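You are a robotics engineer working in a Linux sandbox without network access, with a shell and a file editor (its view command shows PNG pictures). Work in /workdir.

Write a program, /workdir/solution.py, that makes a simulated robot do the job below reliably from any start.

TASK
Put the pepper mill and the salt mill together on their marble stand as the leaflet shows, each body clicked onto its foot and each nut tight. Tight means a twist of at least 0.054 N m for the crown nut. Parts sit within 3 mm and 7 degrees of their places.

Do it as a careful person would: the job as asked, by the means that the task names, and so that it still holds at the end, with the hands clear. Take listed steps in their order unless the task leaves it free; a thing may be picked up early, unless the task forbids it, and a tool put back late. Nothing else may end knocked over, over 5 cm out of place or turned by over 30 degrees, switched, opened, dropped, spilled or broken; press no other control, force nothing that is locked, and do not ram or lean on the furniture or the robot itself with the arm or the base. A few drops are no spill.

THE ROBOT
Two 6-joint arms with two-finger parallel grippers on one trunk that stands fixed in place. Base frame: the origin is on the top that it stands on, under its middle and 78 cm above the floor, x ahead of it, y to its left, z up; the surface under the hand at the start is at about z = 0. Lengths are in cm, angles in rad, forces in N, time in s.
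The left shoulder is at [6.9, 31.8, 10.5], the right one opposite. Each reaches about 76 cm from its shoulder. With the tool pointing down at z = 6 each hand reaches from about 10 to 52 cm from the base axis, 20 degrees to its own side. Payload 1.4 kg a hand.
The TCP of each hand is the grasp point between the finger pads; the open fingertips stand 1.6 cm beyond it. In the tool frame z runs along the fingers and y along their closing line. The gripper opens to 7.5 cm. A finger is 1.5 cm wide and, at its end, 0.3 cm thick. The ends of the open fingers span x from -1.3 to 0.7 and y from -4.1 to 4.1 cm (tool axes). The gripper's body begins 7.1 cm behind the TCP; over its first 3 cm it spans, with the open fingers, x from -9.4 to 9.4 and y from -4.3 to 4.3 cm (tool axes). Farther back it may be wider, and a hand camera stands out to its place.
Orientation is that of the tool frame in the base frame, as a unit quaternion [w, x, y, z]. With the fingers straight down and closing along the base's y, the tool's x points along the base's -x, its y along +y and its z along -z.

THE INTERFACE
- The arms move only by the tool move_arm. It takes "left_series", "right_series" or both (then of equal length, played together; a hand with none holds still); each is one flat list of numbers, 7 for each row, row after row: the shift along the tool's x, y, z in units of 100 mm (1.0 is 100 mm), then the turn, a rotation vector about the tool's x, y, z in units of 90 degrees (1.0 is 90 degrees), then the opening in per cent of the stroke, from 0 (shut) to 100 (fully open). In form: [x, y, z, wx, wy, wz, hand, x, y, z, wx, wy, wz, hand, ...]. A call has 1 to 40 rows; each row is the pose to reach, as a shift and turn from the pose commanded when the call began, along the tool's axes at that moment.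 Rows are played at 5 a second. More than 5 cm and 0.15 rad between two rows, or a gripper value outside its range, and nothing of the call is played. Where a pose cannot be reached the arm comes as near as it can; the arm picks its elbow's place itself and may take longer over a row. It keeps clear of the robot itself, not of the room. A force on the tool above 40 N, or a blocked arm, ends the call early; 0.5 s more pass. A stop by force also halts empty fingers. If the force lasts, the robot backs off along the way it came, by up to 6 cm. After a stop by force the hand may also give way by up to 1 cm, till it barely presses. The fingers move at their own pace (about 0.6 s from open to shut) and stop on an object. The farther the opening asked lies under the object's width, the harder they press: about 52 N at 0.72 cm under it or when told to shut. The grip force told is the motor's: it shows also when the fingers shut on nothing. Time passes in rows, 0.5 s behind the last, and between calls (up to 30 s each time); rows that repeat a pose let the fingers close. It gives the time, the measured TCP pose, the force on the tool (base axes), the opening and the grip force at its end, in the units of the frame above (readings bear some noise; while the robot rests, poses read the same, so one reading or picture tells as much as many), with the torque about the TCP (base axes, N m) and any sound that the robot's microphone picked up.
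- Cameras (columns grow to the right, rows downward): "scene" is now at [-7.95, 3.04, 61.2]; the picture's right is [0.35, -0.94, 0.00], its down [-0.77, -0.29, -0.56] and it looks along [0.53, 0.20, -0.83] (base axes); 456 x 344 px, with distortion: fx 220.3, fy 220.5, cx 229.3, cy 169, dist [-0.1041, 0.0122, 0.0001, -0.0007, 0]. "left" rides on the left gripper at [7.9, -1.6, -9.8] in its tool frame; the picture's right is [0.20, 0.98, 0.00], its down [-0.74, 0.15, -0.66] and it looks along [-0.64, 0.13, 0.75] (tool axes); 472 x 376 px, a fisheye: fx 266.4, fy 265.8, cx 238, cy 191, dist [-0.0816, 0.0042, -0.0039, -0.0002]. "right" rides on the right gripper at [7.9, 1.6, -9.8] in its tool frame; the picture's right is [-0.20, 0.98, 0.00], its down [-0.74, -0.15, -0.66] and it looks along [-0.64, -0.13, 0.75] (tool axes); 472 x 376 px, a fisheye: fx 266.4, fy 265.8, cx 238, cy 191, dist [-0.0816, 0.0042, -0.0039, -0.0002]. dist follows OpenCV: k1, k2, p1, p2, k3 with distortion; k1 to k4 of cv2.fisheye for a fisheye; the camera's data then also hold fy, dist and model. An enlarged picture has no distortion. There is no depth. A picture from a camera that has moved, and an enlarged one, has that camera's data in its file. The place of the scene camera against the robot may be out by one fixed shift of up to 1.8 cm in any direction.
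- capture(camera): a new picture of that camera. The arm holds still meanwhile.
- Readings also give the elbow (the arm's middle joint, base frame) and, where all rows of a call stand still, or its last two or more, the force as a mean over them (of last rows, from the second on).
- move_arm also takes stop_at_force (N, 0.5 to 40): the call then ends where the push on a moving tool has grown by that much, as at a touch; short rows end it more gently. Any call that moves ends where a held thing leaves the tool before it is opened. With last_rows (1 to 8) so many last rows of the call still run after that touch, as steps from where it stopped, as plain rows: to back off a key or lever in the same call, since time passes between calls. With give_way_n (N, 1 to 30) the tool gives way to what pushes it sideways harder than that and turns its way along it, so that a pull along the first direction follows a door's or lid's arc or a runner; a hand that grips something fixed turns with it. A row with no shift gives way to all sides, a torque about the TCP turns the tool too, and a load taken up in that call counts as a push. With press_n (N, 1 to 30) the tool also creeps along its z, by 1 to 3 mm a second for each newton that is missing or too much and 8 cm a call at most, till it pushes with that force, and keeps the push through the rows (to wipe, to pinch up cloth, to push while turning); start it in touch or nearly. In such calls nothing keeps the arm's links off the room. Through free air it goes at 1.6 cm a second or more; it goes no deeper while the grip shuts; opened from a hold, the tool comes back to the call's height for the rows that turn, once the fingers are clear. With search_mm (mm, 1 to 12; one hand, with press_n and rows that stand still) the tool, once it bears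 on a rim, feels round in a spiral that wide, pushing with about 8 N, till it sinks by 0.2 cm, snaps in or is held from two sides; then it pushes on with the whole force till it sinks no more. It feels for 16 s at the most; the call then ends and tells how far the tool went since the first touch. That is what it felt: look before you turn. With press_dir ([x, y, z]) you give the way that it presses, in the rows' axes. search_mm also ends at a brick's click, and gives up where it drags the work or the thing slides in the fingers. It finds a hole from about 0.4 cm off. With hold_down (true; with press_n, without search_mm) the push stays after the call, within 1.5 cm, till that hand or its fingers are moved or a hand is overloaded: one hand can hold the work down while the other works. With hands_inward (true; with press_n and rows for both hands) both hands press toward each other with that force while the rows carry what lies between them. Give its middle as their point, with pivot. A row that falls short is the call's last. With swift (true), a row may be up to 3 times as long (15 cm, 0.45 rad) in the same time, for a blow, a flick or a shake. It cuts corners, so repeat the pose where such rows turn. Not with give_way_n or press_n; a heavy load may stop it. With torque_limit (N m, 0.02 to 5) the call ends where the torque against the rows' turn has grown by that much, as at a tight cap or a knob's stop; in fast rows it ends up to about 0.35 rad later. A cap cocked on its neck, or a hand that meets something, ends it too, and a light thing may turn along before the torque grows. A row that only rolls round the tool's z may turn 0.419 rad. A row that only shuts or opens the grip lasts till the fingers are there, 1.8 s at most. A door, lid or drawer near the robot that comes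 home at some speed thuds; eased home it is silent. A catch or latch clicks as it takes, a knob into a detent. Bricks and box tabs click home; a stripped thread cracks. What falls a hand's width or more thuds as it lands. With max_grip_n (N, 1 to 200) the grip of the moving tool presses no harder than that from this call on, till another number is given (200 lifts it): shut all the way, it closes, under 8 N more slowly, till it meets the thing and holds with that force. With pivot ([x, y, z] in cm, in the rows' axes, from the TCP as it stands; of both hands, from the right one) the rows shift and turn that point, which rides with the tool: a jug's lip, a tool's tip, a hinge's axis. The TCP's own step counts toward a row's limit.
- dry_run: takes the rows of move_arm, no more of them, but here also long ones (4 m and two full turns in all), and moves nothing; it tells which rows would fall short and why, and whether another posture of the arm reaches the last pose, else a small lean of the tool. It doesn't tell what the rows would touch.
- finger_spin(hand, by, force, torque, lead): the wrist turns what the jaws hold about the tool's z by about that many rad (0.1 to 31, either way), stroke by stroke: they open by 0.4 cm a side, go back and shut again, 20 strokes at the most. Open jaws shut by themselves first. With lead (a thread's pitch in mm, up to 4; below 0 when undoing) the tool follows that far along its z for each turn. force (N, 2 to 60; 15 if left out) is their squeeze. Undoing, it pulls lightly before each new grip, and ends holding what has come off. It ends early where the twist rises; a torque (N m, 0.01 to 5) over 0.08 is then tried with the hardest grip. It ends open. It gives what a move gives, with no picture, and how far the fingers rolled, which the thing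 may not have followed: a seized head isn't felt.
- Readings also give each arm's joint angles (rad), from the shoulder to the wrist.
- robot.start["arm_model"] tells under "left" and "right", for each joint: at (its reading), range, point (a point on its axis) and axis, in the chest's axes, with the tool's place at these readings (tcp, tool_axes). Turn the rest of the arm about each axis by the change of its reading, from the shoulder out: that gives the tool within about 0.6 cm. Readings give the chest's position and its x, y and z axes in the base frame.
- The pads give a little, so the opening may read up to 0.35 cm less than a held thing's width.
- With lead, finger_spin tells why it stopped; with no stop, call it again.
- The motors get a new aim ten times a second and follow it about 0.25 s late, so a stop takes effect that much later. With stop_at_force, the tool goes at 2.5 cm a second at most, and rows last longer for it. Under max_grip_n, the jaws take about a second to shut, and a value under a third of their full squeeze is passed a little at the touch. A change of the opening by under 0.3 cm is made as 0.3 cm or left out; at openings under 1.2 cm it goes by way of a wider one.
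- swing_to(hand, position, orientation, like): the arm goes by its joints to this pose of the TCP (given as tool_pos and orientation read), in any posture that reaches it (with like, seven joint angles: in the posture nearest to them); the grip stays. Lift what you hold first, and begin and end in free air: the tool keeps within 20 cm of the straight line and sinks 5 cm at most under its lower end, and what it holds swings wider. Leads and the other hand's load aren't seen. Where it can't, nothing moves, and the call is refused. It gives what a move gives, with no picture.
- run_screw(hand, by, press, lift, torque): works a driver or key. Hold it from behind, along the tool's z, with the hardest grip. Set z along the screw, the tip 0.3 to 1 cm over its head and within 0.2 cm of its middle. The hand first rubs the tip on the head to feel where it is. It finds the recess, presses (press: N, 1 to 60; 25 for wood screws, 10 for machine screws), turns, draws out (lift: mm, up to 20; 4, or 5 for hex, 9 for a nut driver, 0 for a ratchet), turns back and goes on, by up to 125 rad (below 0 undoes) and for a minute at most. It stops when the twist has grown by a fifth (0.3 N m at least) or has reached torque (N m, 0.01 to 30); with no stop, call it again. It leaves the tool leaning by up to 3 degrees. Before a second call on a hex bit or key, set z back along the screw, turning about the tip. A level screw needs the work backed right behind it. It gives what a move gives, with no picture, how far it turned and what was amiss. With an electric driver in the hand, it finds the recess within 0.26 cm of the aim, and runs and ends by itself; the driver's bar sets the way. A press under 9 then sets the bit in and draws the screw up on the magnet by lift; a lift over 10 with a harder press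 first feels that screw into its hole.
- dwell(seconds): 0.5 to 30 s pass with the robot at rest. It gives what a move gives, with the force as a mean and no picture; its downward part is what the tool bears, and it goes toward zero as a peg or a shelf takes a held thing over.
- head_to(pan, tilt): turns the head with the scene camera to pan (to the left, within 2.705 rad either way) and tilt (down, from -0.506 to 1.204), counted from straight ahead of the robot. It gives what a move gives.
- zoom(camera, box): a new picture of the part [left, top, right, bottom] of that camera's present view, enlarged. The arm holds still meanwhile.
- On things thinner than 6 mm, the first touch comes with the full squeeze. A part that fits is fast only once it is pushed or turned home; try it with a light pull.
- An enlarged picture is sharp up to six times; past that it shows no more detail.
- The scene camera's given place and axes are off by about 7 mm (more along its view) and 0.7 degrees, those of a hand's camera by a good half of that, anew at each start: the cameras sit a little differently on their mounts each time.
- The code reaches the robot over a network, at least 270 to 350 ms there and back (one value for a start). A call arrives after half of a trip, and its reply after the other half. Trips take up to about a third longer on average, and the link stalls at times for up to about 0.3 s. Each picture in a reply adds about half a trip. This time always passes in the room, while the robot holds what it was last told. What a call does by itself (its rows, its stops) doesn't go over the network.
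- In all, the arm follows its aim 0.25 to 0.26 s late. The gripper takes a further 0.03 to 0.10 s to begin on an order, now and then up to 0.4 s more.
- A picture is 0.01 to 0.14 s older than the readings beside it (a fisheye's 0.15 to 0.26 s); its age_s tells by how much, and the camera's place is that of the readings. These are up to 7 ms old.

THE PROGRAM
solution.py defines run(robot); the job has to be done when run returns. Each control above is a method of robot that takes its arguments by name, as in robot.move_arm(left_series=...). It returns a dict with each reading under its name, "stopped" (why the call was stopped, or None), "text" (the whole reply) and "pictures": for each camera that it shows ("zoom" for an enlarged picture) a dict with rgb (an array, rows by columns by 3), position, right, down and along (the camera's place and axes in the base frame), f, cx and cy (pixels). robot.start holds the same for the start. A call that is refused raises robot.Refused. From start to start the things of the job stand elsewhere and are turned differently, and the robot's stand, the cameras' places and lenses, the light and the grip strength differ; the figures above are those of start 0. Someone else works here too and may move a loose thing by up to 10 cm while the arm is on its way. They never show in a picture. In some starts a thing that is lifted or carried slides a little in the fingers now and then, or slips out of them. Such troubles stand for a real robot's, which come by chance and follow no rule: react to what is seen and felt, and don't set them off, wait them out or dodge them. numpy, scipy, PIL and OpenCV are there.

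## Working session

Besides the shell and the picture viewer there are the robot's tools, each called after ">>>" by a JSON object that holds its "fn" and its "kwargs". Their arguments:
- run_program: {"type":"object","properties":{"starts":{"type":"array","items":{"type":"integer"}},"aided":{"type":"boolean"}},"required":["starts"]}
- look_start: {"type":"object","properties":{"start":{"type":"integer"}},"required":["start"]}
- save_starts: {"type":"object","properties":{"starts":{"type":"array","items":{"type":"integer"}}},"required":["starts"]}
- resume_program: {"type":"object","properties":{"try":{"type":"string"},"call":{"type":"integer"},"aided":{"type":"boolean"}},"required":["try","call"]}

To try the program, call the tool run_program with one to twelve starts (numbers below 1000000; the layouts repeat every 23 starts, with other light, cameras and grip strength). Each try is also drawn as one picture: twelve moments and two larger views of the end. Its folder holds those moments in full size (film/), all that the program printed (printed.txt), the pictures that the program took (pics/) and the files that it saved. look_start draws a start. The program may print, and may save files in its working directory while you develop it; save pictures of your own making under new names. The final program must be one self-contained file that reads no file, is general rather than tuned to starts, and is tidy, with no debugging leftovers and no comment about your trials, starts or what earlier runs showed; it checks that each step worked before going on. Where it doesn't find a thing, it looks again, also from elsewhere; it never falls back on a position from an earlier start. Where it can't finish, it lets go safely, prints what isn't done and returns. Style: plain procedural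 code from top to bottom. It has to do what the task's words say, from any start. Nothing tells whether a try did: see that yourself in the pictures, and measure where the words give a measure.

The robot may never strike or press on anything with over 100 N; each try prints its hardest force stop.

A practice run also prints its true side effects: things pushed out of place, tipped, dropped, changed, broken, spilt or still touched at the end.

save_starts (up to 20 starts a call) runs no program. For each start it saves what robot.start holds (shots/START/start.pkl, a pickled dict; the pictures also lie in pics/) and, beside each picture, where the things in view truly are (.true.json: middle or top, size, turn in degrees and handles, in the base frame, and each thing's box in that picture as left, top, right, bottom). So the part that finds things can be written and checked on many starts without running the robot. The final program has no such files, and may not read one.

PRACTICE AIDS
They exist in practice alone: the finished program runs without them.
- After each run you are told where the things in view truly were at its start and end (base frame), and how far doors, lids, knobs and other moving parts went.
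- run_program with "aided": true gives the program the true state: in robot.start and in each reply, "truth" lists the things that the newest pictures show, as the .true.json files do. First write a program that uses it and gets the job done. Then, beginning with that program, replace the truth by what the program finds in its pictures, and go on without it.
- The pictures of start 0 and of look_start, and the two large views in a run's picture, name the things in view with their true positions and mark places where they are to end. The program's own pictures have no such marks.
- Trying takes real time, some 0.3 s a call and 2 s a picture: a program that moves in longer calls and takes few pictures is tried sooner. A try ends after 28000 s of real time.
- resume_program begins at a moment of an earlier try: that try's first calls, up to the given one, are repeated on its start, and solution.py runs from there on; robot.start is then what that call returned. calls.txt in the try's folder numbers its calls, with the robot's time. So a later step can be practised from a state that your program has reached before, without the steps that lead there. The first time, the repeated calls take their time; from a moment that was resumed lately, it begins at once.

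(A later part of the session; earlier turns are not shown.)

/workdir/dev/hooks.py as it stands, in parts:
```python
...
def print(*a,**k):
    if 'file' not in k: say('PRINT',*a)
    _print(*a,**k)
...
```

```bash
cd /workdir; sed -n '/^def made_fast/,/^def take_off/p' src/8_fit.py; sed -n '/^def draw_back/,$p' src/8_fit.py; python3 -c "
import numpy as np;print(np.__version__);print(-np.False_)"; grep -n "def flat_distance" -A2 src/1_base.py
```

```text
def made_fast(part):
    """Whether a part can no longer be lifted off its mill."""
    return part.clicked or (part.kind == 'nut' and over_mill(part) and level_of(part) < THREAD_START - 0.1)


def take_again(part):
    """Grip a part that was left on its mill unfinished."""
    heading, tilt, part.fitting = part.fitting, GRIP[part.kind].tilts[0] * DEG, None
    suppose_at(part, LEVEL[part.kind])
    travel(*backed_off(*grasp_pose(part, heading, tilt)), GRIP[part.kind].opening)
    watch(part, 0.8)
    move(grasp_pose(part, heading, tilt), step=1.5)
    grasp(part, heading, tilt, watch)


def put_on(part):
    """Bring the held part into its place, let it go and check it."""
    carried(part)
    arrived = over_mill(part) and level_of(part) < ROD_TOP
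    R = tool_pose()[1] if arrived else plan_fitting(part)
    part.fitting = heading_of(R)
    if not arrived:
        travel(*pose_holding(part, on_mill(part.mill, arrival_level(part)), R))
    watch(part, 0.8)
    for gate in [] if made_fast(part) else GATES[part.kind][-arrived:]:
        pass_gate(part, R, *gate)
    if part.kind == 'body' and R[2, 2] > -np.cos(50 * DEG):
        # With the hand this flat, the wrist is too soft to push the body home.
        let_go(part)
        take_again(part)
        return put_on(part)
    {'spring': lower_spring, 'body': click_home, 'nut': screw_down}.get(part.kind, lambda *_: None)(part, R)
    let_go(part)
    if not sits(part):
        raise Trouble(f'{name(part)} does not sit in its place')
    suppose_at(part, LEVEL[part.kind])
    part.fitted = True


# ---------------------------------------------------------------- the job

def take_off():
def draw_back(keep):
    """Get the hand clear of everything; it keeps what it holds, or else stands it on the board."""
    if S.held and not made_fast(S.held):
        take_off()
        if not keep:
            set_back(S.held)
    elif S.opening == 0:
        S.held = None
        set_jaws(min(S.width + 1.4, FULL_OPENING))
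    travel(*lookout(bearing(tool_pose()[0])))


def fetch(mill, kind, attempt):
    """Get a part into the hand, from wherever it is."""
    part = S.parts.get((mill, kind))
    if part and part.fitting is not None and over_mill(part):
        return take_again(part)
    if attempt:
        single_out(mill, kind, attempt)
    elif not part:
        survey(attempt)
    if (mill, kind) not in S.parts:
        raise Trouble(f'the {mill} {kind} was not found')
    part = S.parts[mill, kind]
    if not pick(part, ways_to_grip(part)):
        lay_ready(part)
        pick(part, [(0, LOW_TILT, 0)])


def install(mill, kind):
    for attempt in range(8):
        try:
            if attempt:
                draw_back(keep=attempt % 3)
                follow_stand()
            if not S.held:
                fetch(mill, kind, attempt)
            return put_on(S.held)
        except (Trouble, S.robot.Refused) as trouble:
            print(f'{trouble}; trying again')
    raise Trouble(f'the {mill} {kind} could not be fitted')


def run(robot):
    steps = [(mill, kind) for kind in LEVEL for mill in MILLS]
    try:
        get_ready(robot)
        while steps:
            install(*steps[0])
            steps.pop(0)
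        print('Both mills are assembled.')
    except (Trouble, robot.Refused) as trouble:
        print(f'Stopped: {trouble}. Not done:', ', '.join(' '.join(step) for step in steps))
    try:
        if S.parts:
            draw_back(keep=False)
    except (Trouble, robot.Refused) as trouble:
        print(f'The hand could not be drawn back: {trouble}.')
2.3.5
134:def flat_distance(a, b):
135-    return np.linalg.norm((np.asarray(a) - b)[..., :2], axis=-1)
136-Traceback (most recent call last):
  File "<string>", line 2, in <module>
    import numpy as np;print(np.__version__);print(-np.False_)
                                                   ^^^^^^^^^^
TypeError: The numpy boolean negative, the `-` operator, is not supported, use the `~` operator or the logical_not function instead.
```

```bash
cd /workdir && ls && wc -l src/*.py && cat src/8_fit.py
```

```text
__pycache__
dev
old
pics
runs
shots
solution.py
src
start0
  172 src/1_base.py
  203 src/2_arm.py
  342 src/3_sight.py
  182 src/4_survey.py
  256 src/5_parts.py
  111 src/6_moves.py
  157 src/7_pick.py
  454 src/8_fit.py
 1877 total
# ---------------------------------------------------------------- putting on

# Levels are heights of a part's lower end over the stand's top.
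LEVEL = {'foot': 0, 'shaft': -0.8, 'ring': 0.4, 'spring': 1.9, 'body': 1.3, 'head': 8.9, 'nut': 12.2}
ROD_TOP = LEVEL['shaft'] + height('shaft')
THREAD_START, PITCH = 12.8, 0.1
# Narrow places on a part's way down: their level, how far it goes in, and how well it must be aimed.
GATES = {
    'foot': [(0.4, 0.4, 0.13)],
    'shaft': [(0.0, 0.8, 0.1)],
    'ring': [(1.9, 0.7, 0.1)],
    'spring': [(ROD_TOP, 0.6, 0.12)],
    'body': [(1.9, 0.4, 0.14)],
    'head': [(ROD_TOP, 0.6, 0.11), (9.5, 0.6, 0.2)],
    'nut': [(ROD_TOP, ROD_TOP - THREAD_START, 0.1)],
}
# Where to feel for a gate, as (ahead, left) of where it is seen.
FEELS = [(0, 0), (0, 0), (-.15, 0), (.15, 0), (0, .13), (0, -.13), (-.28, 0), (.28, 0)]
# These would swivel between the fingertips if they were pushed and turned where they catch.
DELICATE = ('ring', 'spring', 'head')


def carried(part):
    """Update the held part's pose from the hand's."""
    P, R = tool_pose()
    part.pos, part.R = P + R @ part.hold[0], R @ part.hold[1]


def pose_holding(part, pos, R, axis=UP):
    """The tool pose nearest to R that has the held part along the axis with its lower end at pos."""
    R = swing(R @ part.hold[1][:, 2], axis) @ R
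    return pos - R @ part.hold[0], R


def heading_of(R):
    return np.arctan2(-R[1, 0], -R[0, 0])


def stack(mill):
    return [part for (owner, _), part in S.parts.items() if owner == mill and part.fitted]


def level_of(part):
    return part.pos[2] - S.stand.pos[2]


def on_mill(mill, level):
    return seat(mill) + level * UP


def suppose_at(part, level):
    part.pos, part.R = on_mill(part.mill, level), np.eye(3)


def arrival_level(part):
    return max([1.2] + [LEVEL[t.kind] + height(t.kind) for t in stack(part.mill)]) + 1.7 + slide_room(part)


def room_at(part, poses):
    """Room to the joints' limits and to everything but the part's own mill."""
    room = min(joint_room(posture_for(*pose)) for pose in poses)
    return room, clearance(poses, GRIP[part.kind].opening, obstacles(part, *stack(part.mill)))


def plan_fitting(part):
    """Tool axes for putting a part on its mill. A shaft's square peg is kept square to the stand."""
    R, plans = tool_pose()[1], []
    turns = bearing(seat(part.mill)) - heading_of(R) + np.arange(-60, 61, 10) * DEG
    if part.kind == 'shaft':
        peg = S.stand.R.T @ R @ part.hold[1][:, 0]
        turns = np.arange(-2, 3) * np.pi / 2 - np.arctan2(peg[1], peg[0])
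    for turn in turns:
        poses = [pose_holding(part, on_mill(part.mill, level), rot(UP * turn) @ R)
                 for level in np.linspace(arrival_level(part), LEVEL[part.kind] + 0.5, 4)]
        room, gap = room_at(part, poses)
        if room > 0.02 and gap > 0.2:
            merit = min(gap, 2) + 10 * min(room, 0.12) + heading_merit(part.mill, heading_of(poses[0][1]))
            plans.append((merit, poses[0][1]))
    if not plans:
        raise Trouble(f'the {part.mill} mill is out of reach')
    return max(plans, key=lambda plan: plan[0])[1]


def visible_stack(part):
    """What is on the part's mill already and can be seen, each set to its proper place."""
    fixed = [t for t in stack(part.mill) if t is not part]
    for t in fixed:
        suppose_at(t, LEVEL[t.kind])
    covered = ('ring', 'spring') if any(t.kind == 'body' for t in fixed) else ()
    return [t for t in fixed if t.kind not in covered]


def slipped(part, cams, others):
    """The likeliest poses that a part may have taken by sliding and swivelling between the fingertips."""
    grip, axes, guesses = on_axis(part, GRIP[part.kind].h), tool_pose()[1], []
    for angle in np.arange(-40, 41, 4) if part.kind == 'shaft' else np.arange(-27, 28, 9):
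        guess = turned_about(part, grip, axes[:, 1] * angle * DEG)
        guess.score = snap(cams, guess, others, 1.8 if part.held else 0.4, axes[:, [0, 2, 1]])
        guesses.append(guess)
    return sorted(guesses, key=lambda guess: -guess.score)[:2]


def locate(part, cams, reach):
    """Fit a part, its mill and the hand camera's pose to a picture from each camera. Tells whether they agree."""
    hand, scene = cams
    fixed = visible_stack(part)
    others = fixed + [t for t in things(part) if flat_distance(t.pos, seat(part.mill)) > 1]
    axes, held = tool_pose()[1], part is S.held
    # A spring's outline is ragged, so a held one is taken to be midway between the jaws.
    centred = held and part.kind == 'spring'
    swivel = np.array([.03, .1, .03]) / (3 if part.kind == 'spring' else 1)

    def fit(guess, reach):
        if centred:
            guess.score = snap(cams, guess, others, 1.3 * reach, axes[:, [0, 2, 1]])
        else:
            guess.score = snap(cams, guess, others, reach, ray_axes(hand, on_axis(guess, 1)), 1.5 * reach)
        grip = on_axis(guess, GRIP[part.kind].h)
        refine(cams, [guess] + fixed + [S.stand],
               [slack([guess], grip, [.15, .015 if centred else .15, .15], swivel, axes),
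                slack([hand, guess] if held else [hand], grip, 0.2, 0.006), slack([scene], grip, 0.03),
                *[slack([t], t.pos, [.06, .06, .02], np.array([.015, .015, 0]) * (t.kind == 'shaft')) for t in fixed]],
               others)
        return guess

    shift = best_shift([hand], fixed + [S.stand], others + [part], reach + 0.2, ray_axes(hand, part.pos))[0]
    hand.pos = hand.pos - shift
    supposed = copy(part, pos=part.pos - shift * held, held=held)
    first = fit(copy(supposed), reach)
    for rod in fixed:
        if rod.kind == 'shaft' and rod.support < 0.8 and level_of(part) > 6 and part.kind != 'nut':
            find_lean(cams, rod, others + [first], 0.1)
            fit(first, reach)
    best = first
    if first.support < 0.86:
        rivals = [fit(guess, 0.3) for guess in slipped(supposed, cams, others)]
        lead = 0.15 if part.kind == 'spring' else 0.07
        best = fit(max([first] + rivals, key=lambda guess: guess.support + lead * (guess is first)), 0.1)
    part.support, part.score = best.support, best.score
    if S.stand.support < 0.45 or part.support < (0.78 if part.kind == 'shaft' else 0.55):
        return False
    part.pos, part.R, R = best.pos, best.R, hand.R @ S.mount.R.T
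    part.hold = (part.pos - hand.pos) @ R + S.mount.pos, R.T @ part.R
    if held and not centred and part.support > 0.7:
        S.mount.pos[1] -= 0.2 * np.clip(off_middle(part), -0.1, 0.1)
    P, R = tool_pose()
    S.drift = S.drift + part.pos - P - R @ part.hold[0]
    return True


def watch(part, reach):
    """Measure a part against its mill in both cameras; if that fails, seek it farther afield."""
    if part is S.held:
        carried(part)
    below = thing('rim', on_mill(part.mill, max(0, level_of(part) - 2.2)))
    points = np.vstack([circle(part, radius(part.kind), h) for h in (0, min(height(part.kind), 9))]
                       + [circle(below, 2.9 if level_of(part) < 6 else 0.5, 0)])
    for reach in (reach, reach + 1.2):
        cams = [look(points, 0.3 + reach), look(np.vstack([points, seat(part.mill)]), reach, 'scene')]
        if locate(part, cams, reach):
            return
    raise Trouble(f'{name(part)} or its mill is not seen where it should be')


def gate_point(part, level):
    return on_axis(S.parts[part.mill, 'shaft'], height('shaft')) if level == ROD_TOP else on_mill(part.mill, level)


def lift_to(part, level, R):
    """The tool pose that has the held part straight above or below where it is, at this level."""
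    return pose_holding(part, part.pos + (level - level_of(part)) * UP, R)


def line_up(part, R, level, offset, tolerance):
    """Bring the held part to just over a gate, aimed at it."""
    for round_ in range(5):
        goal = gate_point(part, level) + offset
        miss = np.linalg.norm(miss_below(goal, part.hold[0]))
        if miss > 0.6 or not 0.35 < level_of(part) - level < 1.35 or lean(part) > 3 * DEG:
            over = max(level_of(part), arrival_level(part) if miss > 1.2 else level + 0.85)
            move(lift_to(part, over, R), pose_holding(part, goal + (over - level) * UP, R),
                 pose_holding(part, goal + 0.85 * UP, R), step=1.5)
        elif miss < tolerance + 0.015 * round_:
            return
        trim(goal, part.hold[0], tolerance)
        watch(part, 0.3)


def free_turn(part, R, most):
    """How far, up to `most`, the hand can turn about the mill with the part."""
    for turn in most * np.linspace(1, 0, 10):
        room, gap = room_at(part, [pose_holding(part, part.pos, rot(UP * turn * u) @ R) for u in (0.5, 1)])
        if room > 0.05 and gap > 0.7:
            break
    return turn


def twirl(part, R, most):
    """Turn the held part to and fro under a light push, so that it finds its way in."""
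    turns = [free_turn(part, R, most), free_turn(part, R, -most), 0]
    poses = [pose_holding(part, part.pos, rot(UP * turn) @ R) for turn in turns]
    postures = postures_along(S.q, poses, 1.0, part.hold[0])
    push = pushing(-4 * UP, part.hold[0])
    play([aim + push for aim in aims_along(postures)])


def pass_gate(part, R, level, depth, tolerance):
    """Feed the held part through a narrow place; where it catches, lift it and feel round."""
    if level_of(part) > level + 2.5:
        move(*[pose_holding(part, on_mill(part.mill, over), R) for over in (level_of(part), level + 1.1)], step=1.2)
        watch(part, 0.4)
    for attempt, feel in enumerate(FEELS):
        line_up(part, R, level, rot(UP * heading_of(R))[:, :2] @ feel, tolerance)
        for push in range(2 if part.kind in DELICATE else 3):
            if push < 2:
                dip(level_of(part) - level + depth + 0.2 + 0.2 * push, part.hold[0])
            else:
                twirl(part, R, (20 + 25 * (attempt > 0) * (part.kind == 'shaft')) * DEG)
            watch(part, 0.3)
            astray = flat_distance(part.pos, gate_point(part, level)) > 0.45 or lean(part) > 7 * DEG
            if level_of(part) < level - 0.55 * depth and not astray:
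                return
            if astray or (part.kind in DELICATE and level_of(part) > level - 0.15):
                break
        move(lift_to(part, level + 0.9, R), step=1.2)
        watch(part, 0.3)
    raise Trouble(f'{name(part)} does not go in')


def lower_spring(spring, R):
    """Lead the spring down the rod. Being round it, the spring cannot be far from the mill's axis."""
    aside = (spring.pos - seat(spring.mill)) * [1, 1, 0]
    S.drift = S.drift - unit(aside) * max(0, np.linalg.norm(aside) - 0.3)
    move(pose_holding(spring, on_mill(spring.mill, LEVEL['spring'] + 1.6), R), step=1.2)
    watch(spring, 0.5)
    if flat_distance(spring.pos, seat(spring.mill)) > 0.5:
        raise Trouble(f'{name(spring)} is not round the rod')


def click_home(body, R):
    """Push the body down, harder and harder, till its catch snaps."""
    rest = S.q - DROOP
    for force in (12, 24, 33, 39, 44, 48):
        if body.clicked or S.force[2] > 34:
            break
        play([rest + pushing(-force * UP, body.hold[0])] * 3)
    play([rest] * 2)
    if not body.clicked:
        raise Trouble(f'{name(body)} has not clicked')


def screw_down(nut, R):
    """Turn the nut down stroke by stroke till it is so tight that the fingers slide on it."""
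    grip, level, twists, hard, low = GRIP['nut'], level_of(nut), [], 0, 0
    R = pose_holding(nut, nut.pos, rot(UP * (bearing(nut.pos) - heading_of(R))) @ R)[1]
    first, last = free_turn(nut, R, 57 * DEG), free_turn(nut, R, -57 * DEG)

    def sweep(q, end, drop):
        postures, start = [q], rotvec(tool_pose(q)[1] @ R.T)[2]
        for turn in np.linspace(start, end, int(abs(end - start) / 0.135) + 2)[1:]:
            axes = rot(UP * turn) @ R
            postures.append(reachable_posture(on_mill(nut.mill, level + grip.h - drop) - axes @ TIP, axes))
        return postures

    pose = pose_holding(nut, nut.pos - 0.2 * UP, rot(UP * last) @ R)
    play(aims_along(postures_along(S.q, [pose], 1.0, nut.hold[0])))
    S.held = None
    for stroke in range(1, 49):
        seated = hard > 0 and level < LEVEL['nut'] + 0.25
        back = sweep(S.q, (first + last) / 2 if seated else first, 0)
        forth = sweep(back[-1], last, 0.1)
        play([S.aim] + aims_along(back[1:] + forth), [grip.opening] * len(back) + [0] * len(forth),
             max_grip_n=grip.force + 9 * seated)
        level = max(level - PITCH * (first - last) / (2 * np.pi), LEVEL['nut'] - 0.1)
        twists.append(abs(S.aim - S.q)[5] * STIFFNESS[5])
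        rolled_off = not gripped(nut)
        if rolled_off:
            hard = max(hard, 1)
            set_jaws(grip.opening)
        elif S.torque[2] > 0.115 or twists[-1] > np.median(twists) + 0.07:
            hard += 1
        else:
            hard = max(hard - 1, 0)
        say('stroke', stroke, hard, round(twists[-1], 3), S.width, S.squeeze, S.torque, S.force)
        if stroke % 5 == 0 or hard > 2 or rolled_off:
            watch(nut, 0.4 if rolled_off else 0.3)
            level = level_of(nut)
        low += level < LEVEL['nut'] + 0.12
        if level < LEVEL['nut'] + 0.25 and (hard > 2 or low > 12):
            return
        if stroke > 9 and level > THREAD_START - 0.05:
            break
    raise Trouble(f'{name(nut)} does not come tight')


def backed_off(P, R):
    return raised(P - 3.5 * R[:, 2] * [1, 1, 0], R, P[2] - 3.5 * R[2, 2])


def let_go(part):
    S.held = None
    set_jaws(min(GRIP[part.kind].width + 1.4, FULL_OPENING))
    move(backed_off(*tool_pose()), step=1.5)


def sits(part):
    """Look whether a part that was let go is in its place."""
    suppose_at(part, LEVEL[part.kind])
    watch(part, 0.4)
    sunk = abs(level_of(part) - LEVEL[part.kind]) < {'spring': 0.45, 'nut': 0.33}.get(part.kind, 0.22)
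    return sunk and flat_distance(part.pos, seat(part.mill)) < 0.33 and lean(part) < 5 * DEG


def over_mill(part):
    return flat_distance(part.pos, seat(part.mill)) < 2


def made_fast(part):
    """Whether a part can no longer be lifted off its mill."""
    return part.clicked or (part.kind == 'nut' and over_mill(part) and level_of(part) < THREAD_START - 0.1)


def take_again(part):
    """Grip a part that was left on its mill unfinished."""
    heading, tilt, part.fitting = part.fitting, GRIP[part.kind].tilts[0] * DEG, None
    suppose_at(part, LEVEL[part.kind])
    travel(*backed_off(*grasp_pose(part, heading, tilt)), GRIP[part.kind].opening)
    watch(part, 0.8)
    move(grasp_pose(part, heading, tilt), step=1.5)
    grasp(part, heading, tilt, watch)


def put_on(part):
    """Bring the held part into its place, let it go and check it."""
    carried(part)
    arrived = over_mill(part) and level_of(part) < ROD_TOP
    R = tool_pose()[1] if arrived else plan_fitting(part)
    part.fitting = heading_of(R)
    if not arrived:
        travel(*pose_holding(part, on_mill(part.mill, arrival_level(part)), R))
    watch(part, 0.8)
    for gate in [] if made_fast(part) else GATES[part.kind][-arrived:]:
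        pass_gate(part, R, *gate)
    if part.kind == 'body' and R[2, 2] > -np.cos(50 * DEG):
        # With the hand this flat, the wrist is too soft to push the body home.
        let_go(part)
        take_again(part)
        return put_on(part)
    {'spring': lower_spring, 'body': click_home, 'nut': screw_down}.get(part.kind, lambda *_: None)(part, R)
    let_go(part)
    if not sits(part):
        raise Trouble(f'{name(part)} does not sit in its place')
    suppose_at(part, LEVEL[part.kind])
    part.fitted = True


# ---------------------------------------------------------------- the job

def take_off():
    """Lift the held part clear of its mill."""
    carried(S.held)
    if over_mill(S.held):
        P, R = tool_pose()
        move(raised(P, R, P[2] + arrival_level(S.held) - level_of(S.held)), step=1.2)
        carried(S.held)


def set_back(part):
    """Put the held part down at its home on the board."""
    P, R = pose_holding(part, *part.home)
    travel(P + 3.5 * UP, R)
    move((P, R), step=0.7)
    carried(part)
    let_go(part)


def lay_ready(part):
    """Lay a fallen part down on free ground, turned such that it can be taken with a low tilt."""
    cloud, plans = obstacles(), []
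    places = np.r_[S.stand.pos[:2], board_z()] + grid(24, 3)
    for place in places[in_the_open(places) & (beyond_area(places) < 0) & (flat_distance(places, S.arm.points[0]) > 23)]:
        for yaw in np.arange(0, 360, 20) * DEG:
            laid = on_its_side(part.kind, place, yaw)
            laid.pos += (place - grip_point(laid)) * [1, 1, 0]
            home = laid.pos, laid.R @ part.hold[1].T, laid.R[:, 2]
            poses = [grasp_pose(laid, 0, LOW_TILT), hover_pose(laid, 0, LOW_TILT), pose_holding(part, *home)]
            if all(joint_room(posture_for(*pose)) > 0.15 for pose in poses):
                around = min(np.linalg.norm(cloud - point, axis=1).min() for point in surface(laid)[::5])
                if around > 1.2 and clearance(poses, GRIP[part.kind].opening, cloud) > 0.8:
                    plans.append((min(around, 5) - overhang(*poses[0]) - 0.05 * flat_distance(place, part.pos), home))
    if not plans:
        raise Trouble(f'there is no free ground for {name(part)}')
    part.home = max(plans, key=lambda plan: plan[0])[1]
    set_back(part)


def draw_back(keep):
    """Get the hand clear of everything; it keeps what it holds, or else stands it on the board."""
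    if S.held and not made_fast(S.held):
        take_off()
        if not keep:
            set_back(S.held)
    elif S.opening == 0:
        S.held = None
        set_jaws(min(S.width + 1.4, FULL_OPENING))
    travel(*lookout(bearing(tool_pose()[0])))


def fetch(mill, kind, attempt):
    """Get a part into the hand, from wherever it is."""
    part = S.parts.get((mill, kind))
    if part and part.fitting is not None and over_mill(part):
        return take_again(part)
    if attempt:
        single_out(mill, kind, attempt)
    elif not part:
        survey(attempt)
    if (mill, kind) not in S.parts:
        raise Trouble(f'the {mill} {kind} was not found')
    part = S.parts[mill, kind]
    if not pick(part, ways_to_grip(part)):
        lay_ready(part)
        pick(part, [(0, LOW_TILT, 0)])


def install(mill, kind):
    for attempt in range(8):
        try:
            if attempt:
                draw_back(keep=attempt % 3)
                follow_stand()
            if not S.held:
                fetch(mill, kind, attempt)
            return put_on(S.held)
        except (Trouble, S.robot.Refused) as trouble:
            print(f'{trouble}; trying again')
    raise Trouble(f'the {mill} {kind} could not be fitted')


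def run(robot):
    steps = [(mill, kind) for kind in LEVEL for mill in MILLS]
    try:
        get_ready(robot)
        while steps:
            install(*steps[0])
            steps.pop(0)
        print('Both mills are assembled.')
    except (Trouble, robot.Refused) as trouble:
        print(f'Stopped: {trouble}. Not done:', ', '.join(' '.join(step) for step in steps))
    try:
        if S.parts:
            draw_back(keep=False)
    except (Trouble, robot.Refused) as trouble:
        print(f'The hand could not be drawn back: {trouble}.')
```

```bash
cd /workdir && cat src/1_base.py src/2_arm.py
```

```text
"""Assemble the pepper mill and the salt mill on their marble stand with the left arm.

The arm is calibrated against the stand, every part is found by matching its outline in
the hand camera's pictures, and each one is steered onto its mill by sight.
Lengths are in cm, angles in rad.
"""
from types import SimpleNamespace

import cv2
import numpy as np
from scipy.spatial import ConvexHull
from scipy.spatial.transform import Rotation

UP = np.array([0.0, 0.0, 1.0])
DEG = np.pi / 180

# Sections of the turned parts as (radius, height), anticlockwise.
PROFILE = {
    'foot': [(.65, 0), (2.49, 0), (2.49, 1.3), (1.99, 1.3), (1.99, 1.77), (1.88, 1.9), (1.75, 1.9),
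             (1.68, 1.8), (1.68, .4), (.65, .4)],
    'shaft': [(0, 1.2), (1.11, 1.2), (1.13, 1.48), (.7, 2.71), (.3, 2.71), (.3, 12.72),
              (.28, 12.72), (.28, 13.89), (.18, 14), (0, 14)],
    'ring': [(1.2, 0), (1.5, 0), (1.6, .09), (1.6, 2.51), (1.5, 2.6), (1.3, 2.6), (1.2, 2.49)],
    'spring': [(.49, 0), (.56, 0), (.59, .07), (.59, 2.73), (.56, 2.8), (.49, 2.8), (.46, 2.73), (.46, .07)],
    'body': [(2.05, 0), (2.51, 0), (2.51, 1), (2.47, 1.14), (2.5, 1.6), (2.46, 2.52), (2.19, 4), (2.08, 5.22),
             (2.22, 6.28), (2.43, 7.43), (2.38, 7.9), (2.29, 8.2), (1.79, 8.2), (1.65, 1)],
    'head': [(.35, 0), (1.5, 0), (1.57, .48), (2.06, .59), (2.44, 1.08), (2.54, 1.67), (2.42, 2.27),
             (2.05, 2.83), (1.31, 3.22), (.35, 3.3)],
    'nut': [(0, 0), (.84, 0), (.84, 1.02), (.74, 1.33), (.39, 1.53), (0, 1.6)],
    'cone': [(0, 1.2), (1.11, 1.2), (1.13, 1.48), (.7, 2.71), (0, 2.71)],
    'holder': [(.6, 0), (1.5, 0), (1.5, 1.15), (1.42, 1.25), (.6, 1.25)],
    'rim': [(2.66, 0), (2.88, 0), (2.88, .4), (2.66, .4)],
}
PROFILE = {kind: np.array(points, float) for kind, points in PROFILE.items()}

# The stand's frame lies in the middle of its top, with the labels at -x and pepper at +y.
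STAND_HALF = (4.59, 9.0)
STAND_THICK = 2.0
SEAT_Y = {'pepper': 4.8, 'salt': -4.8}
LABEL_X, LABEL_HALF = -3.77, (0.64, 2.66)
BLOCK_THICK = 3.6

# Sections of a finger in the tool frame: z, x from, x to, inner face, outer face.
FINGER = np.array([(1.6, .68, -.03, 0, .3), (.6, .78, -.81, -.05, .39), (-.6, .81, -1.84, -.02, .57),
                   (-2, .9, -3.14, .07, .92), (-4, 1.05, -4.9, .18, 1.64), (-6, 1.11, -7.65, .2, 2.45)])
FULL_OPENING = 7.5
TIP = np.array([0.33, 0, 1.6])

MILLS = ('pepper', 'salt')
WOODEN = ('body', 'foot', 'head')

S = SimpleNamespace()


class Trouble(Exception):
    """A step could not be done."""


# ---------------------------------------------------------------- geometry

def unit(v):
    return v / (np.linalg.norm(v, axis=-1, keepdims=True) + 1e-12)


def rot(vector):
    return cv2.Rodrigues(np.asarray(vector, float))[0]


def rotvec(R):
    return Rotation.from_matrix(R).as_rotvec()


def squared_up(R):
    U, _, V = np.linalg.svd(R)
    return U @ V


def swing(a, b):
    """The smallest rotation that takes direction a to direction b."""
    axis = np.cross(a, b)
    return rot(unit(axis) * np.arctan2(np.linalg.norm(axis), a @ b))


def tool_axes(heading, tilt):
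    """Fingers down, their tips leaning by tilt toward heading; the camera is behind them."""
    return rot(UP * heading) @ rot([0, -tilt, 0]) @ np.diag([-1.0, 1.0, -1.0])


def thing(kind, pos, R=None, **more):
    return SimpleNamespace(kind=kind, pos=np.array(pos, float), R=np.eye(3) if R is None else R, **more)


def copy(item, **changes):
    return SimpleNamespace(**{**vars(item), **changes})


def name(part):
    return f'the {part.mill} {part.kind}'


def height(kind):
    return PROFILE[kind][:, 1].max()


def radius(kind):
    return PROFILE[kind][:, 0].max()


def on_axis(part, h):
    return part.pos + h * part.R[:, 2]


def lean(part):
    return np.arccos(np.clip(part.R[2, 2], -1, 1))


def lying(part):
    return lean(part) > 60 * DEG


def core(part):
    """The middle of a part; of a shaft, the middle of its cone."""
    return on_axis(part, 2 if part.kind == 'shaft' else height(part.kind) / 2)


def turned_about(part, pivot, turn):
    return copy(part, pos=pivot + rot(turn) @ (part.pos - pivot), R=rot(turn) @ part.R)


def yaw_of(item):
    return np.arctan2(item.R[1, 0], item.R[0, 0])


def flat_distance(a, b):
    return np.linalg.norm((np.asarray(a) - b)[..., :2], axis=-1)


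def seat(mill):
    return S.stand.pos + SEAT_Y[mill] * S.stand.R[:, 1]


def board_z():
    return S.stand.pos[2] - STAND_THICK


def finger_corners(width, side, grown=0.0):
    """Corners of one finger's sections in the tool frame."""
    return np.array([[(x, side * (width / 2 + y), z + grown)
                      for x, y in ((x0 + grown, y0 - grown), (x0 + grown, y1 + grown),
                                   (x1 - grown, y1 + grown), (x1 - grown, y0 - grown))]
                     for z, x0, x1, y0, y1 in FINGER])


def box(xs, ys, zs):
    return np.array([(x, y, z) for x in xs for y in ys for z in zs], float)


def hand_pieces(width):
    """Corners of the hand's convex pieces in the tool frame: fingers, palm, wrist, camera stalk, camera."""
    pieces = []
    for side in (1, -1):
        corners = finger_corners(width, side, 0.04)
        pieces += [corners[:3].reshape(-1, 3), corners[2:].reshape(-1, 3)]
    stalk = np.vstack([box([-1.5], (-1.9, -.6), (-13, -14.2)), box([8], (-2.1, -.9), (-10.3, -11.5))])
    return pieces + [box((-9.5, 1.1), (-4.6, 4.6), (-6.3, -10.5)), box((-7.5, -1.3), (-3.1, 3.1), (-10.5, -19)),
                     stalk, box((7.2, 10.2), (-3, 0), (-8.6, -12.2))]


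def half_spaces(corners):
    return np.unique(ConvexHull(corners).equations.round(4), axis=0)


# ---------------------------------------------------------------- the arm

JOINTS = [0, 1, 3, 4, 5, 6]
# A joint stays put until its aim is this far away; the elbow also droops a little.
FRICTION = np.array([.0075, .015, .0195, .017, .014, .017])
DROOP = np.array([0, 0, .003, 0, 0, 0])
STIFFNESS = np.array([80, 80, 80, 10, 10, 10])
# Spread of the arm's unknown errors: joint zeros, sag per N m, tool shift and turn, base tilt.
ERROR_SPREAD = np.array([.008, .007, .009, .035, .035, .05, .0008, .0012, .0012, .004,
                         .05, .05, .05, .008, .008, .008, .002, .004])
LINK_WEIGHT = np.array([14.4, 9.6, 4.6, 3.9, 6.9])


def learn_arm(start):
    model = start['arm_model']['left']
    chest_axes = np.array(start['chest axes'], float).T
    chest = np.array(start['chest position'], float)
    S.arm = SimpleNamespace(
        points=np.array(model['point'])[JOINTS] @ chest_axes.T + chest,
        axes=unit(np.array(model['axis'])[JOINTS] @ chest_axes.T),
        at=np.array(model['at'])[JOINTS], limits=np.array(model['range'])[JOINTS],
        tcp=chest_axes @ model['tcp'] + chest, R=squared_up(chest_axes @ np.array(model['tool_axes']).T))
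    S.errors = np.zeros(len(ERROR_SPREAD))
    S.drift = np.zeros(3)
    S.opening = FULL_OPENING
    take_reading(start)
    S.aim = S.q.copy()


def chain(q):
    """Tool place, tool axes, joint points and joint axes of an arm without errors."""
    R, shift, points, axes = np.eye(3), np.zeros(3), [], []
    for point, axis, turn in zip(S.arm.points, S.arm.axes, q - S.arm.at):
        points.append(R @ point + shift)
        axes.append(R @ axis)
        R = R @ rot(axis * turn)
        shift = points[-1] - R @ point
    return R @ S.arm.tcp + shift, R @ S.arm.R, np.array(points), np.array(axes)


def jacobian(q, point=None):
    P, _, points, axes = chain(q)
    return np.vstack([np.cross(axes, (P if point is None else point) - points).T, axes.T])


def tool_pose(q=None, errors=None):
    """Where the tool truly is at these joint readings. The drift is the error last seen near by."""
    q = S.q if q is None else q
    errors = S.errors if errors is None else errors
    _, R, points, axes = chain(q)
    middles = np.vstack([(points[1:4] + points[2:5]) / 2, points[5], points[5] + 4 * R[:, 2]])
    bent = q + errors[:6]
    for j in range(1, 5):
        arm = LINK_WEIGHT[j - 1:] @ (middles[j - 1:] - points[j]) / 100
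        bent[j] += errors[5 + j] * (axes[j, 1] * arm[0] - axes[j, 0] * arm[1])
    P, R = chain(bent)[:2]
    level, base = rot([errors[16], errors[17], 0]), S.arm.points[0]
    return level @ (P + R @ errors[10:13] - base) + base + S.drift, level @ R @ rot(errors[13:16])


def joints_for(P, R, near, pose_of=tool_pose):
    """Joint readings that put the tool at this pose, or None if there are none near by."""
    q = near.copy()
    for _ in range(25):
        p, r = pose_of(q)[:2]
        miss = np.r_[P - p, rotvec(R @ r.T)]
        if np.abs(miss * [1, 1, 1, 10, 10, 10]).max() < 0.003:
            return q
        step = np.linalg.lstsq(jacobian(q), miss, rcond=1e-5)[0]
        q = q + step * min(1, 0.5 / np.abs(step).max())
    return None


def joint_room(q):
    """How far a posture is from the joints' limits and from bringing the hand camera against the upper arm."""
    if q is None:
        return -1.0
    P, R, points, _ = chain(q)
    camera, upper = P + R @ [8.7, -1.5, -10.4] - points[1], points[2] - points[1]
    gap = np.linalg.norm(camera - np.clip(camera @ upper / (upper @ upper), 0, 1) * upper)
    return min((q - S.arm.limits[:, 0]).min(), (S.arm.limits[:, 1] - q).min(), (gap - 6.6) / 25)


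def posture_for(P, R):
    """Joint readings for a pose, from the ordinary elbow-up posture."""
    out = P - 15 * R[:, 2] - S.arm.points[0]
    return joints_for(P, R, np.array([np.arctan2(out[1], out[0]) * S.arm.axes[0, 2], -0.1, 1.8, 1.0, 1.57, 0]))


def take_reading(reply):
    """Keep a reply; the finer position reading sharpens the rounded joint angles."""
    q = np.array(reply['left_joint angles'])[JOINTS]
    J = jacobian(q)[:3]
    miss = np.array(reply['left_tool_pos']) - chain(q)[0]
    S.q = q + J.T @ np.linalg.solve(J @ J.T + 100 * np.eye(3), miss)
    S.width, S.squeeze = reply['left_gripper_width'], reply['left_grip_force']
    S.force, S.torque = reply['left_wrist_force'], reply['left_wrist_torque']
    if S.held and ('snap' in reply['text'] or 'click' in reply['text']):
        S.held.clicked = True


def reset_aim():
    """Tell the arm to stay where it is, so that its aim is known again."""
    P, R = chain(S.q)[:2]
    x, y, z, w = Rotation.from_matrix(R).as_quat()
    S.aim = S.q.copy()
    take_reading(S.robot.swing_to(hand='left', position=P.tolist(), orientation=[w, x, y, z]))


def play(aims, openings=None, **options):
    """Send joint aims as rows. Returns what the robot told meanwhile."""
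    steps, rows, (P0, R0) = [], [], chain(S.aim)[:2]
    for last, aim, opening in zip([S.aim] + aims, aims, openings or [S.opening] * len(aims)):
        motion = jacobian(aim) @ (aim - last)
        count = int(max(np.linalg.norm(motion[:3]) / 4.7, np.linalg.norm(motion[3:]) / 0.142)) + 1
        steps += [(between, opening) for between in np.linspace(last, aim, count + 1)[1:]]
    for aim, opening in steps[:40]:
        P, R = chain(aim)[:2]
        rows += [*(R0.T @ (P - P0) / 10), *(rotvec(R0.T @ R) / (90 * DEG)), 100 * opening / FULL_OPENING]
    reply = S.robot.move_arm(left_series=[float(v) for v in rows], **options)
    S.aim, S.opening, told = aim.copy(), opening, reply['text']
    take_reading(reply)
    fell_short = 'out of reach' in told
    if reply['stopped'] or fell_short:
        reset_aim()
    if S.held and not gripped(S.held):
        lost, S.held = S.held, None
        carried(lost)
        raise Trouble(f'{name(lost)} has slipped out of the fingers')
    if reply['stopped'] and (S.held or 'left the tool' not in told):
        raise Trouble(f"the arm was stopped: {reply['stopped']}")
    if fell_short and np.linalg.norm(chain(S.q)[0] - P) > 2:
        raise Trouble('a pose is out of reach')
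    if steps[40:] and not reply['stopped']:
        told += play(*map(list, zip(*steps[40:])), **options)
    return told


def aims_along(postures):
    """Aims that lead each joint by its friction, so that it follows these postures."""
    lead = np.clip((S.aim - S.q + DROOP) / FRICTION, -1, 1)
    aims, last = [], S.q
    for q in postures:
        lead = np.clip(lead + (q - last) / 0.001, -1, 1)
        aims.append(np.clip(q + lead * FRICTION - DROOP, S.arm.limits[:, 0] + 1e-3, S.arm.limits[:, 1] - 1e-3))
        last = q
    return aims


def eased(shift, turn, step, turn_step=0.115):
    """Shares of a way, one for each row, that start and end gently."""
    count = int(np.ceil(1.5 * max(np.linalg.norm(shift) / step, np.linalg.norm(turn) / turn_step))) + 1
    u = np.arange(1, count + 1) / count
    return u * u * (3 - 2 * u)


def postures_along(q, poses, step, about=np.zeros(3), turn_step=0.115):
    """Postures from q through the poses, such that the point `about` (tool frame) moves in straight lines."""
    (P0, R0), postures = tool_pose(q), []
    for P1, R1 in poses:
        a, b, turn = P0 + R0 @ about, P1 + R1 @ about, rotvec(R1 @ R0.T)
        for u in eased(P1 - P0, turn, step, turn_step):
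            R = rot(turn * u) @ R0
            q = joints_for(a + u * (b - a) - R @ about, R, q)
            if joint_room(q) < -0.03:
                raise Trouble('a pose is out of reach')
            postures.append(q)
        P0, R0 = P1, R1
    return postures


def postures_between(a, b):
    """Postures on the way that the joints take most simply, which curves round the arm's base."""
    motion = jacobian((a + b) / 2) @ (b - a)
    return [a + u * (b - a) for u in eased(motion[:3], motion[3:], 3.5, 0.14)]


def reachable_posture(P, R):
    q = posture_for(P, R)
    if joint_room(q) < -0.03:
        raise Trouble('a pose is out of reach')
    return q


def move(*poses, step=3.0):
    play(aims_along(postures_along(S.q, poses, step)))


def glide(P, R):
    """Go from one pose high over the table to another."""
    play(aims_along(postures_between(S.q, reachable_posture(P, R))))


def set_jaws(opening, **options):
    """Open or shut the jaws with the joints resting in the middle of their friction."""
    rest = S.q - DROOP
    play([rest] * 3, [S.opening, opening, opening], **options)
    for _ in range(3):
        if abs(S.width - opening) < 0.3 or (S.width > opening and S.squeeze > 2):
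            break
        play([rest] * 2)
```

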